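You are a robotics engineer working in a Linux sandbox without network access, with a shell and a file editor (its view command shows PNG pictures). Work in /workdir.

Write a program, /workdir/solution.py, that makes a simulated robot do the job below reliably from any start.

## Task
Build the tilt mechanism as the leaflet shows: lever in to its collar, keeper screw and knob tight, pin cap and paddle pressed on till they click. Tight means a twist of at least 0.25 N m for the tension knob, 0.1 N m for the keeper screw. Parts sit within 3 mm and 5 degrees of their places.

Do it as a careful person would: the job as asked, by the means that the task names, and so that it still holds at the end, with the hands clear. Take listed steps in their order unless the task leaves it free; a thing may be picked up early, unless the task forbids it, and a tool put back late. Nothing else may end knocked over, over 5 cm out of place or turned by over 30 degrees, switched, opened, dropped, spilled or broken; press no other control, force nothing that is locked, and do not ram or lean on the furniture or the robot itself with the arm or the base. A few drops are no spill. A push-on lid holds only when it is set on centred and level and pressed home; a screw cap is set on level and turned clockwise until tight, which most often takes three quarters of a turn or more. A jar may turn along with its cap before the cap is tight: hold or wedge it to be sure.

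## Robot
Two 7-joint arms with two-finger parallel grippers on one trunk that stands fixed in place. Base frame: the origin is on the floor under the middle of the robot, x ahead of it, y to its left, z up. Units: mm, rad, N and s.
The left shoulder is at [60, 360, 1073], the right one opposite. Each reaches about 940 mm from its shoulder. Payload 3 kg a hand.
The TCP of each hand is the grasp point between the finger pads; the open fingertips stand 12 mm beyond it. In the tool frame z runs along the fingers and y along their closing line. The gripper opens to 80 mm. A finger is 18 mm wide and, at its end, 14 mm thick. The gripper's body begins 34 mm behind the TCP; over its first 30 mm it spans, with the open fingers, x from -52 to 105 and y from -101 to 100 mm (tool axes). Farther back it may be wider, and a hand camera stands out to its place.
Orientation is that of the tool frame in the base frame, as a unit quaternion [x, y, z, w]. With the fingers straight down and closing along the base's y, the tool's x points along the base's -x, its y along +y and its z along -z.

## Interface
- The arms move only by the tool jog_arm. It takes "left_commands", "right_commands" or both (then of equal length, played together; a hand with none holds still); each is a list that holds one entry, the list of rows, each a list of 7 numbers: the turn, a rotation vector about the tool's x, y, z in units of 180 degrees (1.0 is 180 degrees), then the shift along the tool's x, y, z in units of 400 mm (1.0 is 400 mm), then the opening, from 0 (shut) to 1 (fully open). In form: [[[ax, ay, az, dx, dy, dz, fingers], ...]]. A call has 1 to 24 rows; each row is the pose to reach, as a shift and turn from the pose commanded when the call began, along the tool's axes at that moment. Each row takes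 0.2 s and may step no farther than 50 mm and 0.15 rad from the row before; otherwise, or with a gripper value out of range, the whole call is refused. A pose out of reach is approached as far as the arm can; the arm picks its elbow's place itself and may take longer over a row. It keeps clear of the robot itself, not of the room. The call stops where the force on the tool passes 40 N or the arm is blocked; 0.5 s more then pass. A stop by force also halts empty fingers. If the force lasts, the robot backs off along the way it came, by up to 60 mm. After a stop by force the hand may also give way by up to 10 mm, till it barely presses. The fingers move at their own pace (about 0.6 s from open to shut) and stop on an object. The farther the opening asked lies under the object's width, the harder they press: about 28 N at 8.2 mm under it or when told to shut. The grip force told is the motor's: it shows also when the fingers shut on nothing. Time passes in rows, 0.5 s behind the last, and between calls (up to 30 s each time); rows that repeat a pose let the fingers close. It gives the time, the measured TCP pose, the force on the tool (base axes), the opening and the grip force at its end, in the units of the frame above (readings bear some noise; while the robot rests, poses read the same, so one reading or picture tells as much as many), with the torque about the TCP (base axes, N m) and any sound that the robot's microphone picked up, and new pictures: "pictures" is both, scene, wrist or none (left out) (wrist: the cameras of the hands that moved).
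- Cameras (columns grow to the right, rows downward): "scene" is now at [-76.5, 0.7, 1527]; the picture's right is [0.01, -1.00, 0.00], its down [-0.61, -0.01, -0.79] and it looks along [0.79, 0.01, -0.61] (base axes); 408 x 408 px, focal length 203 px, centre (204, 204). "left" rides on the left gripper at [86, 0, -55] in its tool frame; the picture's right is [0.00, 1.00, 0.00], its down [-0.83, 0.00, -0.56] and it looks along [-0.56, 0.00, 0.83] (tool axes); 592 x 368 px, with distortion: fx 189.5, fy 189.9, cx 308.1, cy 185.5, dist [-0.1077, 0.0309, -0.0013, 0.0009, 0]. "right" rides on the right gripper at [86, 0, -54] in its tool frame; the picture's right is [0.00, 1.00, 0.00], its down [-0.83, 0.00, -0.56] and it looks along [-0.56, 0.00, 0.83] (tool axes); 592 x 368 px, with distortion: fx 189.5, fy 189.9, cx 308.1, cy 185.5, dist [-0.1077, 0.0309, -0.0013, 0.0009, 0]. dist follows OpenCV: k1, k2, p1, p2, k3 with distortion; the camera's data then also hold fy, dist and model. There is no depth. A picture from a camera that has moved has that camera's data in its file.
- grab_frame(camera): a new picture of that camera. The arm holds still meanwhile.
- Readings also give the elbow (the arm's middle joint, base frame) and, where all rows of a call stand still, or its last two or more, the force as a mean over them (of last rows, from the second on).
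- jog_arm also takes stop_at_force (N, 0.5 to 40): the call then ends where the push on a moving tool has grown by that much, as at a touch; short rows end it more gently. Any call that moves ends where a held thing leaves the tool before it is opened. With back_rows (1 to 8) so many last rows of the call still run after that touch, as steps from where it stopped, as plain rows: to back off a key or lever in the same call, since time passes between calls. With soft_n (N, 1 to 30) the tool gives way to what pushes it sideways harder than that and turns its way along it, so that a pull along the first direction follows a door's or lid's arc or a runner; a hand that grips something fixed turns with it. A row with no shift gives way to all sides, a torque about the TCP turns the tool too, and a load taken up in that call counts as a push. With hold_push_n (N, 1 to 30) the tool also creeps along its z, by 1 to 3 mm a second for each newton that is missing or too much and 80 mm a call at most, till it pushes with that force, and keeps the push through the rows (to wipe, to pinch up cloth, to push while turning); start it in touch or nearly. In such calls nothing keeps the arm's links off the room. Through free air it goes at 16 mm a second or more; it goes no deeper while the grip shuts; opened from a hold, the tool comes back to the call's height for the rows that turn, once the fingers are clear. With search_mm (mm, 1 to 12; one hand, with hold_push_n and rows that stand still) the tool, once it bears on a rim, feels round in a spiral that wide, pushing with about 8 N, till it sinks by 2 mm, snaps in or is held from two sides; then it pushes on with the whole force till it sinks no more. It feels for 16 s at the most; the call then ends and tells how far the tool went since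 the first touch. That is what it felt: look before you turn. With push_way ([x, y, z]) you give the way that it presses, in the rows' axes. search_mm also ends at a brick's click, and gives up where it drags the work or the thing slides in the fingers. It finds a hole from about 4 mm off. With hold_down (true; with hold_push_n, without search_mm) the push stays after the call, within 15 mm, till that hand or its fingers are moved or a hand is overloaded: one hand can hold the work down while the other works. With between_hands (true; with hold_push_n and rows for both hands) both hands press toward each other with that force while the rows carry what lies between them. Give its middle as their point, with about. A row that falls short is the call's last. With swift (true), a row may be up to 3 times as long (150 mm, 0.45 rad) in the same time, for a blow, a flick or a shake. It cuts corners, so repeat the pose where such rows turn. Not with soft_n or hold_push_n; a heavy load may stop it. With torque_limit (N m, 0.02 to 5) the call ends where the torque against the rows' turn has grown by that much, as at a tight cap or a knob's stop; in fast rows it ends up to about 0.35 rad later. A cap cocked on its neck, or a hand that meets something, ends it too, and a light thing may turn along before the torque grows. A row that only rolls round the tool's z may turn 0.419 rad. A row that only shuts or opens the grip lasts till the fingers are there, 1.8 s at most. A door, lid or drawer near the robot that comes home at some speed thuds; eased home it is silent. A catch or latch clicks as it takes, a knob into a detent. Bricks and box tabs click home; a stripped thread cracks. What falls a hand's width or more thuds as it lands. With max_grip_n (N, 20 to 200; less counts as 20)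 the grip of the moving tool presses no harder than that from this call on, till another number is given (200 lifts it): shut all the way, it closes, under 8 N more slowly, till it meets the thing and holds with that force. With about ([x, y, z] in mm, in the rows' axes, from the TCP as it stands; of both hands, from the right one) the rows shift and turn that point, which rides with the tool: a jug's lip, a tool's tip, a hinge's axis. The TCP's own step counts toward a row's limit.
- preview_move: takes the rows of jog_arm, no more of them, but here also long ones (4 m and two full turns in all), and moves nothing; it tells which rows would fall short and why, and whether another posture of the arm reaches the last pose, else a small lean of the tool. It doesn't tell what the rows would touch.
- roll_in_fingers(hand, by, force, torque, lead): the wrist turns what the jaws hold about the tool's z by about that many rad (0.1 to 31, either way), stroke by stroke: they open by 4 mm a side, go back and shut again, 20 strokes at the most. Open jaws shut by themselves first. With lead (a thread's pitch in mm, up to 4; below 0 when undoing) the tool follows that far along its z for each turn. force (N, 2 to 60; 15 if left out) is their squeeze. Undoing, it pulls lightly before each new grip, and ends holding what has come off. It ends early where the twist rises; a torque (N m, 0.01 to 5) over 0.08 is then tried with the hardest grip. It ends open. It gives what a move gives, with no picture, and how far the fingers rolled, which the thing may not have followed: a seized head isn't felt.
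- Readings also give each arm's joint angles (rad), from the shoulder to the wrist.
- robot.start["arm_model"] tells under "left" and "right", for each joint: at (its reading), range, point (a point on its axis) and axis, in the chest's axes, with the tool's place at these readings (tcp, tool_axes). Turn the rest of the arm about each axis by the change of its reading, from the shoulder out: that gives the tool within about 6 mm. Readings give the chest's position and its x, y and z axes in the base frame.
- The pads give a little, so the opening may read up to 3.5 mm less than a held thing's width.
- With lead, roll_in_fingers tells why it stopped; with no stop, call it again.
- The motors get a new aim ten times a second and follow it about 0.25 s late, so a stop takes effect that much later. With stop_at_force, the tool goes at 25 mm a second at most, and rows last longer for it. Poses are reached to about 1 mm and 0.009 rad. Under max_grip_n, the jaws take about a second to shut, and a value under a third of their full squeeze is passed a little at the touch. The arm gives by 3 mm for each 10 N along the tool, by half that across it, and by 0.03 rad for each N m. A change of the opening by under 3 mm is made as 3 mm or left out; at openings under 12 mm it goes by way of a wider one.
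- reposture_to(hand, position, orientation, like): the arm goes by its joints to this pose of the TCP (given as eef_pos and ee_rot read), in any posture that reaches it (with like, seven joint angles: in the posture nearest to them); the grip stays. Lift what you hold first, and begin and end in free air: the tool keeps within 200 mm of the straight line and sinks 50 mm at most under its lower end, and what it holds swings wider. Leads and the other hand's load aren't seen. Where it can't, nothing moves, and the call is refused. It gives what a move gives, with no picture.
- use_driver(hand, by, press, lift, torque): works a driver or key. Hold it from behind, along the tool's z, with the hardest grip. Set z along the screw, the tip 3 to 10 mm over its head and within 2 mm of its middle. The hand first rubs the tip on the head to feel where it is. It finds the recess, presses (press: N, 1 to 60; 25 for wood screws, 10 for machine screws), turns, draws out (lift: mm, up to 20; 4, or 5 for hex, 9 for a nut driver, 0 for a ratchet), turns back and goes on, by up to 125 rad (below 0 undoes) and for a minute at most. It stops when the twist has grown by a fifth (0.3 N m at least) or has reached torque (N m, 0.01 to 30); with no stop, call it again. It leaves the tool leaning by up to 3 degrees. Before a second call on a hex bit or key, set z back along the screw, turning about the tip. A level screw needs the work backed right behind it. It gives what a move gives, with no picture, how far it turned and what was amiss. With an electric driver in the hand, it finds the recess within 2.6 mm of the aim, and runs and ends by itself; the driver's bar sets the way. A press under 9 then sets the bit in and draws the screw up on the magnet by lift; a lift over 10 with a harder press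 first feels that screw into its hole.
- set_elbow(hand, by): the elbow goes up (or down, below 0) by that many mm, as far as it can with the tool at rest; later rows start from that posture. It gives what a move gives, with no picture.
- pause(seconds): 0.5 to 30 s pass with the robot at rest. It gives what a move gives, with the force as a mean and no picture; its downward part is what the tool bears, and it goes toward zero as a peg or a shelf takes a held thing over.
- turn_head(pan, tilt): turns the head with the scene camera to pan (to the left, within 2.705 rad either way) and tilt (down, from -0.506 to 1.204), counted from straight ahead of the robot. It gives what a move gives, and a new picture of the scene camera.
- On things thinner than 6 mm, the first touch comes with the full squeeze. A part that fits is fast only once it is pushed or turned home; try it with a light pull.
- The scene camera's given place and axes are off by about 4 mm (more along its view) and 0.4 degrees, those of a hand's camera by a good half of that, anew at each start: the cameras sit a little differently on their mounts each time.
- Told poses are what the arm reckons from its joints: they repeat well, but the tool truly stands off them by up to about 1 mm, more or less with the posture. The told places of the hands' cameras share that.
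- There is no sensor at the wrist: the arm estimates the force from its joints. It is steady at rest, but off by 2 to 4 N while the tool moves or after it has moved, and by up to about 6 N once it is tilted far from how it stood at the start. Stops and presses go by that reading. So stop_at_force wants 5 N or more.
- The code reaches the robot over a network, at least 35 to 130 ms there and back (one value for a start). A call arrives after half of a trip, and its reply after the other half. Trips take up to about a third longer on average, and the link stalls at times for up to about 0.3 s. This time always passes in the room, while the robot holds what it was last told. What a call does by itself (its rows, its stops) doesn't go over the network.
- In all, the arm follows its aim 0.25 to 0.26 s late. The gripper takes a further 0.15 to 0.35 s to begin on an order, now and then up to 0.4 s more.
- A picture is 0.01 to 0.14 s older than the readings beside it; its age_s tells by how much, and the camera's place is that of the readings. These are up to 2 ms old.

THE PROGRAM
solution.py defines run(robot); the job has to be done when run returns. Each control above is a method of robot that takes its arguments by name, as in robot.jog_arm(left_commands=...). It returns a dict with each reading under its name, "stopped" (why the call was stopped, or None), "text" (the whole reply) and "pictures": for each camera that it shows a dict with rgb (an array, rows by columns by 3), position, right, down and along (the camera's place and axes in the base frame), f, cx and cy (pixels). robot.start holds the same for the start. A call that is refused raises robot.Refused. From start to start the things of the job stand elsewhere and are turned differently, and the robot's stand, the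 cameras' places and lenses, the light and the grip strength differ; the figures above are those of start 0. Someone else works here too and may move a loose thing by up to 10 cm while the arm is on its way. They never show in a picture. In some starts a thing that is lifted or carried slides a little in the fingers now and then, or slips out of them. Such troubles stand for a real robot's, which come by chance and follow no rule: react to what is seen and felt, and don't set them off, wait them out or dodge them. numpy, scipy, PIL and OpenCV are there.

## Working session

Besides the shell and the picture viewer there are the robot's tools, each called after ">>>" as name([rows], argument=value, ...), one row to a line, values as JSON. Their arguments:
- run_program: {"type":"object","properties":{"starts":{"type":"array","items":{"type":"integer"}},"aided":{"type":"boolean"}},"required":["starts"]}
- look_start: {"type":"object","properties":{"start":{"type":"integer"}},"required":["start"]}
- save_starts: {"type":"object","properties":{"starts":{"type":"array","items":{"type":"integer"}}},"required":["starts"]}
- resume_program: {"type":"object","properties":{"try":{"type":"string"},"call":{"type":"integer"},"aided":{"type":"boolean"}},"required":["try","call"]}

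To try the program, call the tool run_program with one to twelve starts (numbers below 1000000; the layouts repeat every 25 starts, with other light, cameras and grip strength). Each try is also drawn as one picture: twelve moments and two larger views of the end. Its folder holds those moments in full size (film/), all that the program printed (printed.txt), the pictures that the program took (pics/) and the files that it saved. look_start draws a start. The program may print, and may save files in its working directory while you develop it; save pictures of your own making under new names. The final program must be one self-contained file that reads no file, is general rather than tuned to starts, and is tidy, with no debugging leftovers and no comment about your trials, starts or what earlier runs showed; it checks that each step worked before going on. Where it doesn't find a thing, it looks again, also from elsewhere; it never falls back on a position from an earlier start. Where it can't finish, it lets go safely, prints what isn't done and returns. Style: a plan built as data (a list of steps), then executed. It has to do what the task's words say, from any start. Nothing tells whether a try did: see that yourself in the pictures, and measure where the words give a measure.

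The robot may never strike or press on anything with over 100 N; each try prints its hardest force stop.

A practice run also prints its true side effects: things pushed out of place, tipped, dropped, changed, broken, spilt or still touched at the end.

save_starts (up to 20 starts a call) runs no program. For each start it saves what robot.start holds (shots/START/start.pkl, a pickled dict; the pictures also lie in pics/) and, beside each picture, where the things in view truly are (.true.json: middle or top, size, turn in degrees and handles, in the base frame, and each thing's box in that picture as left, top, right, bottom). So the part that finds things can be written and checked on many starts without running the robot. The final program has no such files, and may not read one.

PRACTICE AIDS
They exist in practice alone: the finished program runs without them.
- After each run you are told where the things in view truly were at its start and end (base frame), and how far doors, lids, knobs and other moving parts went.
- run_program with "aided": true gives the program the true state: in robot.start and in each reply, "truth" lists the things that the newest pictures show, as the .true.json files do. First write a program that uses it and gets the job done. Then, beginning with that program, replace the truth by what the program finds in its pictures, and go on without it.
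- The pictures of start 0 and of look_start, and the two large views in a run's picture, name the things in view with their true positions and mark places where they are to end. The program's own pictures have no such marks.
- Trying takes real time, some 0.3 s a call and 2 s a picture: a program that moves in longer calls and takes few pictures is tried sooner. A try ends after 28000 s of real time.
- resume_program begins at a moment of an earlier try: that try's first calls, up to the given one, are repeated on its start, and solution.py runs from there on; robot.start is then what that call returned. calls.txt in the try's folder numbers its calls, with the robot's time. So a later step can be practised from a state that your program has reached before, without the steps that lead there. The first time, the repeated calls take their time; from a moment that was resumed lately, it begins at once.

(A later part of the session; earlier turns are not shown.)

```bash
cd /workdir; ls; ls src dev runs | head -100; wc -l src/*.py dev/*.py
```

```text
__pycache__
dev
pics
runs
shots
solution.py
src
start0
tmp
dev:
build.sh
camlib.py
exp1.py
exp10.py
exp11.py
exp12.py
exp2.py
exp3.py
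exp4.py
exp5.py
exp6.py
exp7.py
exp8.py
exp9.py
explib.py
fitlib.py
kin.py
lab.py
m_fing.py
m_parts.py
m_plate.py
mont.py
off.py
offshot.py
sr.py
sr2.py
surv.py
t1.py
t2.py
t3.py
t4.py
t5.py
table.py
view.py

runs:
002_start1
003_start0
004_start0
005_start19
006_start19
007_start19
008_start19
009_start19
010_start19
011_start19
012_start19
013_start19
014_start19
015_start19
016_start19
017_start19
018_start19
019_start19
020_start19
021_start19
022_start19
023_start19
024_start19
025_start19
026_start0
026_start1
026_start10
026_start11
026_start2
026_start3
026_start4
026_start5
026_start6
026_start7
026_start8
026_start9

src:
a_geometry.py
b_models.py
b_parts.py
c_camera.py
c_camera2.py
d_hand.py
e_bench.py
   228 src/a_geometry.py
   120 src/b_models.py
    39 src/b_parts.py
   170 src/c_camera.py
   136 src/c_camera2.py
   173 src/d_hand.py
   105 src/e_bench.py
    32 dev/camlib.py
    26 dev/exp1.py
    22 dev/exp10.py
    59 dev/exp11.py
    10 dev/exp12.py
    35 dev/exp2.py
    37 dev/exp3.py
    17 dev/exp4.py
    25 dev/exp5.py
    26 dev/exp6.py
    11 dev/exp7.py
    17 dev/exp8.py
    30 dev/exp9.py
    37 dev/explib.py
   113 dev/fitlib.py
    50 dev/kin.py
   129 dev/lab.py
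    44 dev/m_fing.py
    57 dev/m_parts.py
    33 dev/m_plate.py
    16 dev/mont.py
    67 dev/off.py
    28 dev/offshot.py
    58 dev/sr.py
     5 dev/sr2.py
    10 dev/surv.py
     8 dev/t1.py
    24 dev/t2.py
     6 dev/t3.py
    21 dev/t4.py
    16 dev/t5.py
    10 dev/table.py
    33 dev/view.py
  2083 total
```

```bash
cd /workdir; cat src/a_geometry.py src/b_models.py src/b_parts.py
```

```text
"""Builds the chair tilt mechanism of the leaflet with two arms and their hand cameras.

Every part has a small solid model. The models are found in the pictures by their edges, they tell the
planner where a hand has room, and they give each part's seat on the plate. The job itself is the list
PLAN at the end of this file. Lengths are in mm, angles in degrees unless named otherwise; poses are 4 x 4.
"""
import copy
from dataclasses import dataclass, field

import cv2
import numpy as np
from scipy.spatial.transform import Rotation


class Trouble(Exception):
    """Something did not go as planned; the step may be tried again."""


# ---------------------------------------------------------------- poses

X, Y, Z = np.eye(3)


def norm(v):
    return np.linalg.norm(v, axis=-1)


def unit(v):
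    v = np.asarray(v, float)
    return v / np.maximum(norm(v), 1e-9)[..., None]


def shift(*v):
    pose = np.eye(4)
    pose[:3, 3] = np.ravel(v)
    return pose


def turn(axis, degrees):
    pose = np.eye(4)
    pose[:3, :3] = cv2.Rodrigues(unit(axis) * np.radians(degrees))[0]
    return pose


def twist(v):
    """The pose that shifts by v[:3] and turns by the rotation vector v[3:]."""
    return shift(v[:3]) @ turn(v[3:], norm(v[3:]))


def inv(pose):
    out = np.eye(4)
    out[:3, :3] = pose[:3, :3].T
    out[:3, 3] = -pose[:3, 3] @ pose[:3, :3]
    return out


def apply(pose, points):
    return np.asarray(points, float) @ pose[:3, :3].T + pose[:3, 3]


def rotvec(pose):
    return Rotation.from_matrix(pose[..., :3, :3]).as_rotvec(degrees=True)


def heading(pose):
    return np.degrees(np.arctan2(pose[1, 0], pose[0, 0]))


def angle(a, b):
    return np.degrees(np.arccos(np.clip((unit(a) * unit(b)).sum(-1), -1, 1)))


def swing(a, b):
    """The least turn that takes direction a to direction b."""
    axis = np.cross(a, b)
    return turn(axis if norm(axis) > 1e-9 else frame(a)[:3, 0], angle(a, b))


def frame(z, origin=(0, 0, 0)):
    """A pose whose z axis is the given direction and whose y axis is level."""
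    z = unit(z)
    y = unit(np.cross(Z, z)) if abs(z[2]) < 0.9999 else Y
    pose = shift(origin)
    pose[:3, :3] = np.column_stack([np.cross(y, z), y, z])
    return pose


def about(pose, point, rotation):
    return shift(point) @ rotation @ shift(-np.asarray(point)) @ pose


def blend(a, b, share):
    v = rotvec(inv(a) @ b)
    pose = a @ turn(v, norm(v) * share)
    pose[:3, 3] = a[:3, 3] + share * (b[:3, 3] - a[:3, 3])
    return pose


DOWN = turn(Y, 180)


# ---------------------------------------------------------------- solid models

class Shape:
    """A union of convex solids, with the edges that a camera can see and a cloud of surface points."""

    def __init__(self, step=3.0):
        self.step = step
        self.solids, self.rods = [], []
        self.points = self.tangents = self.cloud = self.corners = np.zeros((0, 3))

    @property
    def middle(self):
        return (self.corners.min(0) + self.corners.max(0)) / 2

    @property
    def size(self):
        return np.ptp(self.corners, axis=0)

    def between(self, low, high):
        return self.cloud[(self.cloud[:, 2] >= low) & (self.cloud[:, 2] <= high)]

    def _edge(self, points, tangents):
        self.points = np.vstack([self.points, points])
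        self.tangents = np.vstack([self.tangents, np.broadcast_to(tangents, np.shape(points))])
        return self

    def line(self, a, b):
        a, b = np.array(a, float), np.array(b, float)
        n = int(norm(b - a) / self.step + 0.4)
        return self._edge(a + (b - a) * ((np.arange(n) + 0.5) / max(n, 1))[:, None], unit(b - a))

    def loop(self, corners):
        for i in range(len(corners)):
            self.line(corners[i - 1], corners[i])
        return self

    def ring(self, centre, axis, radius):
        u, v = frame(axis)[:3, :2].T
        n = max(12, int(2 * np.pi * radius / self.step) // 4 * 4)
        t = np.arange(n)[:, None] * 2 * np.pi / n
        return self._edge(centre + radius * (u * np.cos(t) + v * np.sin(t)), v * np.cos(t) - u * np.sin(t))

    def _solid(self, low, high, normals):
        """Adds the convex solid between two matching outlines."""
        corners = np.vstack([low, high])
        self.solids.append((normals, (corners @ normals.T).max(0)))
        self.corners = np.vstack([self.corners, corners])
        spans = lambda a, b, gap: np.linspace(a, b, int(np.max(norm(b - a)) / gap) + 2)
        rims = [np.vstack([spans(c[i - 1], c[i], 4)[1:] for i in range(len(c))]) for c in (low, high)]
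        if len(rims[0]) != len(rims[1]):
            rims = [low, high]
        caps = [spans(r[::2], r.mean(0) + 0 * r[::2], 8).reshape(-1, 3) for r in rims]
        walls = [spans(low, high, 4).reshape(-1, 3), spans(rims[0][::2], rims[1][::2], 8).reshape(-1, 3)]
        cloud = np.vstack([self.cloud, *rims, *walls, *caps])
        self.cloud = cloud[np.sort(np.unique(np.round(cloud / 3), axis=0, return_index=True)[1])]

    def prism(self, outline, low, high, axes=(0, 1, 2), edges=True):
        basis = np.eye(3)[list(axes)]
        a, b = (np.c_[np.array(outline, float), np.full(len(outline), h)] @ basis for h in (low, high))
        sides = unit(np.cross(np.roll(a, -1, 0) - a, basis[2]))
        sides *= np.sign(((a - a.mean(0)) * sides).sum(1))[:, None]
        self._solid(a, b, np.vstack([sides, basis[2], -basis[2]]))
        if edges:
            self.loop(a).loop(b)
            for p, q in zip(a, b):
                self.line(p, q)
        return self

    def box(self, x, y, z, edges=True):
        return self.prism([(x[0], y[0]), (x[1], y[0]), (x[1], y[1]), (x[0], y[1])], *z, edges=edges)

    def rod(self, low, high, radius, top=None, at=(0, 0), rims=(True, True), edges=True):
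        """A cylinder or cone along z."""
        top = radius if top is None else top
        a, b = np.array([*at, low], float), np.array([*at, high], float)
        t = np.arange(16)[:, None] * np.pi / 8
        out = X * np.cos(t) + Y * np.sin(t)
        sides = unit(np.c_[out[:, :2], np.full(16, (radius - top) / (high - low))])
        self._solid(a + out * radius, b + out * top, np.vstack([sides, Z, -Z]))
        if edges:
            self.rods.append((a, b, radius, top))
            for wanted, centre, r in zip(rims, (a, b), (radius, top)):
                if wanted:
                    self.ring(centre, Z, r)
        return self

    def turned(self, *profile):
        """A solid of revolution about z through the given (height, radius) pairs."""
        profile = [(profile[0][0], 0), *profile, (profile[-1][0], 0)]
        for before, (z0, r0), (z1, r1), after in zip(profile, profile[1:], profile[2:], profile[3:]):
            if z1 > z0:
                self.rod(z0, z1, r0, r1, rims=(before[0] == z0 and before[1] < r0, after[0] == z1 and after[1] < r1))
        return self

    def edges(self, eye):
        """The edge points and their tangents that are seen from eye."""
        points, tangents = [self.points], [self.tangents]
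        for a, b, r0, r1 in self.rods:
            n = int((b[2] - a[2]) / self.step + 0.4)
            toward = (eye - a) * (1, 1, 0)
            c = min(r0 / max(norm(toward), 1e-6), 1)
            share = ((np.arange(n) + 0.5) / max(n, 1))[:, None]
            for side in (1, -1):
                out = unit(toward) * c + side * np.cross(Z, unit(toward)) * np.sqrt(1 - c * c)
                points.append(a + (b - a) * share + out * (r0 + (r1 - r0) * share))
                tangents.append(np.tile(unit(b - a + out * (r1 - r0)), (n, 1)))
        points, tangents = np.vstack(points), np.vstack(tangents)
        seen = ~self.hides(points, eye, -0.2)
        return points[seen], tangents[seen]

    def hides(self, points, eye, grow):
        """Which points have a part of the shape between them and the eye."""
        def crosses(normals, offsets, points):
            rate = normals @ (eye - points).T
            t = ((offsets + grow)[:, None] - normals @ points.T) / np.where(np.abs(rate) < 1e-9, 1e-9, rate)
            return np.where(rate <= -1e-9, t, 0).max(0, initial=0) < np.where(rate > -1e-9, t, 1).min(0, initial=1)

        if not self.solids:
            return np.zeros(len(points), bool)
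        hidden = crosses(np.vstack([np.eye(3), -np.eye(3)]), np.r_[self.corners.max(0), -self.corners.min(0)], points)
        if hidden.any():
            hidden[hidden] = np.any([crosses(*solid, points[hidden]) for solid in self.solids], 0)
        return hidden

    def distance(self, points):
        """A lower bound of each point's distance from the shape, negative inside."""
        return np.min([(normals @ points.T - offsets[:, None]).max(0) for normals, offsets in self.solids], 0)


def plate_shape():
    """x runs toward the stud, y to the side of the pin's head, z up from the foot."""
    s = Shape(4).box((-125, 125), (-88, 88), (0, 18)).box((-112.5, 112.5), (-58.4, 45.1), (18, 20.8), edges=False)
    half = [(83.7, 45.1), (83.7, 80.3), (112.5, 80.3), (112.5, -80.3), (83.7, -80.3), (83.7, -58.4)]
    s.loop([(x, y, 20.5) for x, y in half + [(-x, y) for x, y in half[::-1]]])
    for side in (1, -1):
        s.prism([(-98.2, 20.5), (39.7, 20.5), (39.7, 32), (21.7, 65), (-62.5, 65), (-98.2, 28)],
                *sorted((30.2 * side, 33 * side)), axes=(0, 2, 1))
        for y in (30.2 * side, 33 * side):
            s.ring((PIVOT[0], y, PIVOT[1]), Y, 4.6).ring((LEVER_HOLE[0], y, LEVER_HOLE[1]), Y, 4.3)
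        s.ring((98.4, 67.2 * side, 23), Z, 6.6).ring((-98.4, 67.2 * side, 23), Z, 6.6)
    s.rod(20.5, 31.3, 3.1, at=(PEG, 0)).rod(20.5, 82, 3.8, at=(STUD, 0))
    for y in ((-57.6, -54.2), (-36.8, -33.3)):
        s.box((-87.3, -63.4), y, (55.7, 58))
    return s.box((-87.3, -63.4), (-57.6, -33.3), (20.5, 55.7)).ring((*SCREW_HOLE, 55.7), Z, 2.7)


def housing_shape():
    s = Shape(3).box((-75, 8.4), (-28.8, 28.8), (0, 50.7)).box((8.4, 74.8), (-24.4, 24.4), (0, 3.6))
    s.rod(50.7, 77.2, 19.5, at=(SOCKET, 0)).ring((SOCKET, 0, 77.2), Z, 15.2).ring((51.2, 0, 5.5), Z, 10.3)
    for y in (-28.8, 28.8):
        s.ring((-9.4, y, 22.3), Y, 4.3).ring((-61.5, y, 31), Y, 4.3)
    return s


def keeper_shape():
    s = Shape(2).box((-26.2, -0.9), (-7.6, 7.6), (18, 40.3)).box((-0.9, 25.9), (-7.6, 7.6), (18, 20.5))
    s.box((-26.2, -18.5), (-7.6, 7.6), (0, 18)).box((-9.2, -0.9), (-7.6, 7.6), (0, 18))
    return s.ring((15.9, 0, 20.5), Z, 3)


def paddle_shape():
    outline = [(-9, 24), (9, 24), (21.3, 41), (21.3, 70.5), (15, 77), (-15, 77), (-21.3, 70.5), (-21.3, 41)]
    return Shape(3).prism(outline, -7.7, 7.7, axes=(1, 2, 0)).rod(0, 24, 7.5)


def gripper_shape(opening):
    """In the tool's frame; all but the fingers is drawn a little too large."""
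    s = Shape().prism([(-21, -32), (21, -32), (34, -72), (34, -122), (-34, -122), (-34, -72)], -106, 106, (0, 2, 1), False)
    for side in (1, -1):
        y = lambda d: side * (opening / 2 + d)
        s.box((-9.2, 9.2), sorted((y(0), y(14))), (-5, 12.4), False)
        s.prism([(y(8), -5), (y(14), -5), (y(26), -24), (y(26), -34), (y(10), -34)], -10.5, 10.5, (1, 2, 0), False)
    s.box((-55, -25), (-27, 27), (-86, -34), False).box((20, 78), (-83, -20), (-150, -103), False)
    s.prism([(73, -56), (93, -42), (117, -66), (100, -86), (30, -104), (30, -83)], -22, 22, (0, 2, 1), False)
    return s.rod(-290, -100, 50, edges=False)


def board_shape():
    """The parts board with its cradles and its label; z is 0 on its top."""
    s = Shape(10).loop([(-175, -450, 0), (175, -450, 0), (175, 450, 0), (-175, 450, 0)])
    for x, half, places, top in ((-134, 10, (295, 340), 15), (-139, 10, (-110, -265), 15),
                                 (-78, 21, (-155,), 30), (-78, 31, (-243, -310), 30)):
        for y in places:
            s.box((x - half, x + half), (y - 6, y + 6), (0, top), False)
    s.box((-155, -125), (-395, -365), (0, 16), False).rod(0, 7, 10, at=(-5, 325), edges=False)
    return s.box((-174, -154), (314, 444), (-2, -1), False)


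def surroundings_shape():
    """The room that the leaflet and the cloth take up behind the board."""
    s = Shape().prism([(190, -9), (400, -9), (400, 300), (365, 300)], -230, 230, (0, 2, 1), False)
    return s.box((60, 300), (480, 700), (-9, 80), False)


def pad_marks(opening):
    """The edges between the dark pads and the fingers, as the hand's own camera sees them."""
    s = Shape(1.5)
    for side in (1, -1):
        inner, outer = side * (opening / 2 + 2), side * (opening / 2 + 9)
        s.line((9.6, inner, 8), (9.6, outer, 8)).line((9.6, outer, 7), (9.6, outer, -4.8))
        s.line((8.6, outer, -5.85), (-8.6, outer, -5.85)).line((-9.6, outer - side, -5.85), (-9.6, inner + side, -5.85))
    return s


# Places on the plate and in the housing.
PEG, STUD, SOCKET = -20.3, 66.3, -35.5
PIVOT, LEVER_HOLE, SCREW_HOLE = (5.8, 43), (-46.2, 52), (-75.3, -45.5)

# Round parts have their z along their axis and their origin at the end that goes in first.
SHAPES = {
    "board": board_shape(),
    "surroundings": surroundings_shape(),
    "plate": plate_shape(),
    "stop": Shape(2).rod(0, 14, 11).ring((0, 0, 14), Z, 4.3),
    "housing": housing_shape(),
    "pin": Shape(2).turned((0, 2.3), (4, 3.9), (78, 3.9), (78, 7.9), (91.5, 7.9)),
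    "cap": Shape(1.5).turned((0, 8.4), (15.2, 8.4), (16.7, 7)),
    "spring": Shape(2.5).rod(0, 39.2, 17).ring((0, 0, 39.2), Z, 13.1),
    "sleeve": Shape(3).rod(0, 37, 23).ring((0, 0, 37), Z, 18.5),
    "washer": Shape(2).rod(0, 4.8, 17.1).ring((0, 0, 4.8), Z, 5.3),
    "knob": Shape(3).turned((0, 16), (4, 16), (4, 24.3), (9, 26.7), (37, 26.7), (42, 24.3)),
    "lever": Shape(3).turned((0, 2.4), (5, 3.8), (74, 3.8), (74, 8.7), (77.3, 8.7), (77.3, 3.8), (220, 3.8)),
    "keeper": keeper_shape(),
    "screw": Shape(1).turned((0, 2.35), (11.7, 2.35), (11.7, 4.8), (14.5, 4.8), (15.6, 3.7)),
    "paddle": paddle_shape(),
    "gas lift": Shape(4).turned((0, 12), (25, 13.9), (85, 13.9), (85, 24.4), (200, 24.4)),
    "screwdriver": Shape(3).turned((0, 1.2), (4, 2.3), (101, 2.3), (101, 10.3), (105, 12.7), (124, 12.5), (150, 16),
                                   (194, 16.8), (203, 10)).ring((0, 0, 124), Z, 12.6).ring((0, 0, 190), Z, 16.8),
}

SEATS = {
    "stop": shift(PEG, 0, 21),
    "housing": shift(14.8, 0, 21),
    "pin": frame(Y, (PIVOT[0], -45, PIVOT[1])),
    "cap": frame(-Y, (PIVOT[0], -33.3, PIVOT[1])),
    "spring": shift(STUD, 0, 25),
    "sleeve": shift(STUD, 0, 25),
    "washer": shift(STUD, 0, 65),
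    "knob": shift(STUD, 0, 70),
    "lever": frame(-Y, (LEVER_HOLE[0], 41, LEVER_HOLE[1])),
    "keeper": shift(SCREW_HOLE[0] + 15.9, SCREW_HOLE[1], 37.7) @ turn(Z, 180),
    "screw": shift(*SCREW_HOLE, 46.5),
    "paddle": frame(-Y, (LEVER_HOLE[0], -160, LEVER_HOLE[1])),
    "gas lift": shift(14.8 + SOCKET, 0, 72),
}

BOARD, TABLE = 749.0, 740.0


# ---------------------------------------------------------------- the parts

@dataclass
class Part:
    paints: list
    rests: list
    spin: float
    cradle: np.ndarray = None


def rests(name, *attitudes):
    """The poses in which a part lies on a floor at the origin, from the slope of its z and its spin about it."""
    shape, poses = SHAPES[name], []
    for slope, spin in attitudes:
        pose = turn(Y, 90 - slope) @ turn(Z, spin)
        poses.append(shift(*-apply(pose, shape.middle)[:2], -apply(pose, shape.corners)[:, 2].min()) @ pose)
    return poses

UPRIGHT, LYING, INVERTED = (90, 0), (0, 0), (-90, 0)
DARK, GREY = [("dark", 0, 999)], [("grey", 0, 999)]
PARTS = {
 "plate": Part([("dark", 19, 21)], rests("plate", UPRIGHT), 360),
 "gas lift": Part([("grey", 0, 85), ("dark", 85, 200)], rests("gas lift", LYING), 15, frame(-Y,(-78,-140,28))),
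 "housing": Part(DARK, rests("housing", UPRIGHT), 360),
 "screwdriver": Part([("red", 101, 124), ("dark", 124, 190)], rests("screwdriver", (2.3, 0)), 15),
 "paddle": Part(DARK, rests("paddle", LYING), 180),
 "lever": Part(DARK, rests("lever", LYING), 15, frame(-Y,(-139,-80,14))),
 "pin": Part(GREY, rests("pin", (3,0)), 15, frame(Y,(-134,275.3,14))),
 "washer": Part(GREY, rests("washer", UPRIGHT), 15, shift(-5,325,7)),
 "stop": Part([("red",0,99)], rests("stop", UPRIGHT), 15),
 "cap": Part([("orange",0,99)], rests("cap", UPRIGHT), 15),
 "keeper": Part(GREY, rests("keeper", UPRIGHT), 360),
 "sleeve": Part(GREY, rests("sleeve", UPRIGHT), 15),
 "spring": Part(GREY, rests("spring", UPRIGHT), 15),
 "knob": Part(DARK, rests("knob", UPRIGHT), 15),
 "screw": Part([("speck",0,99)], rests("screw", (12,0), INVERTED), 15),
}
```

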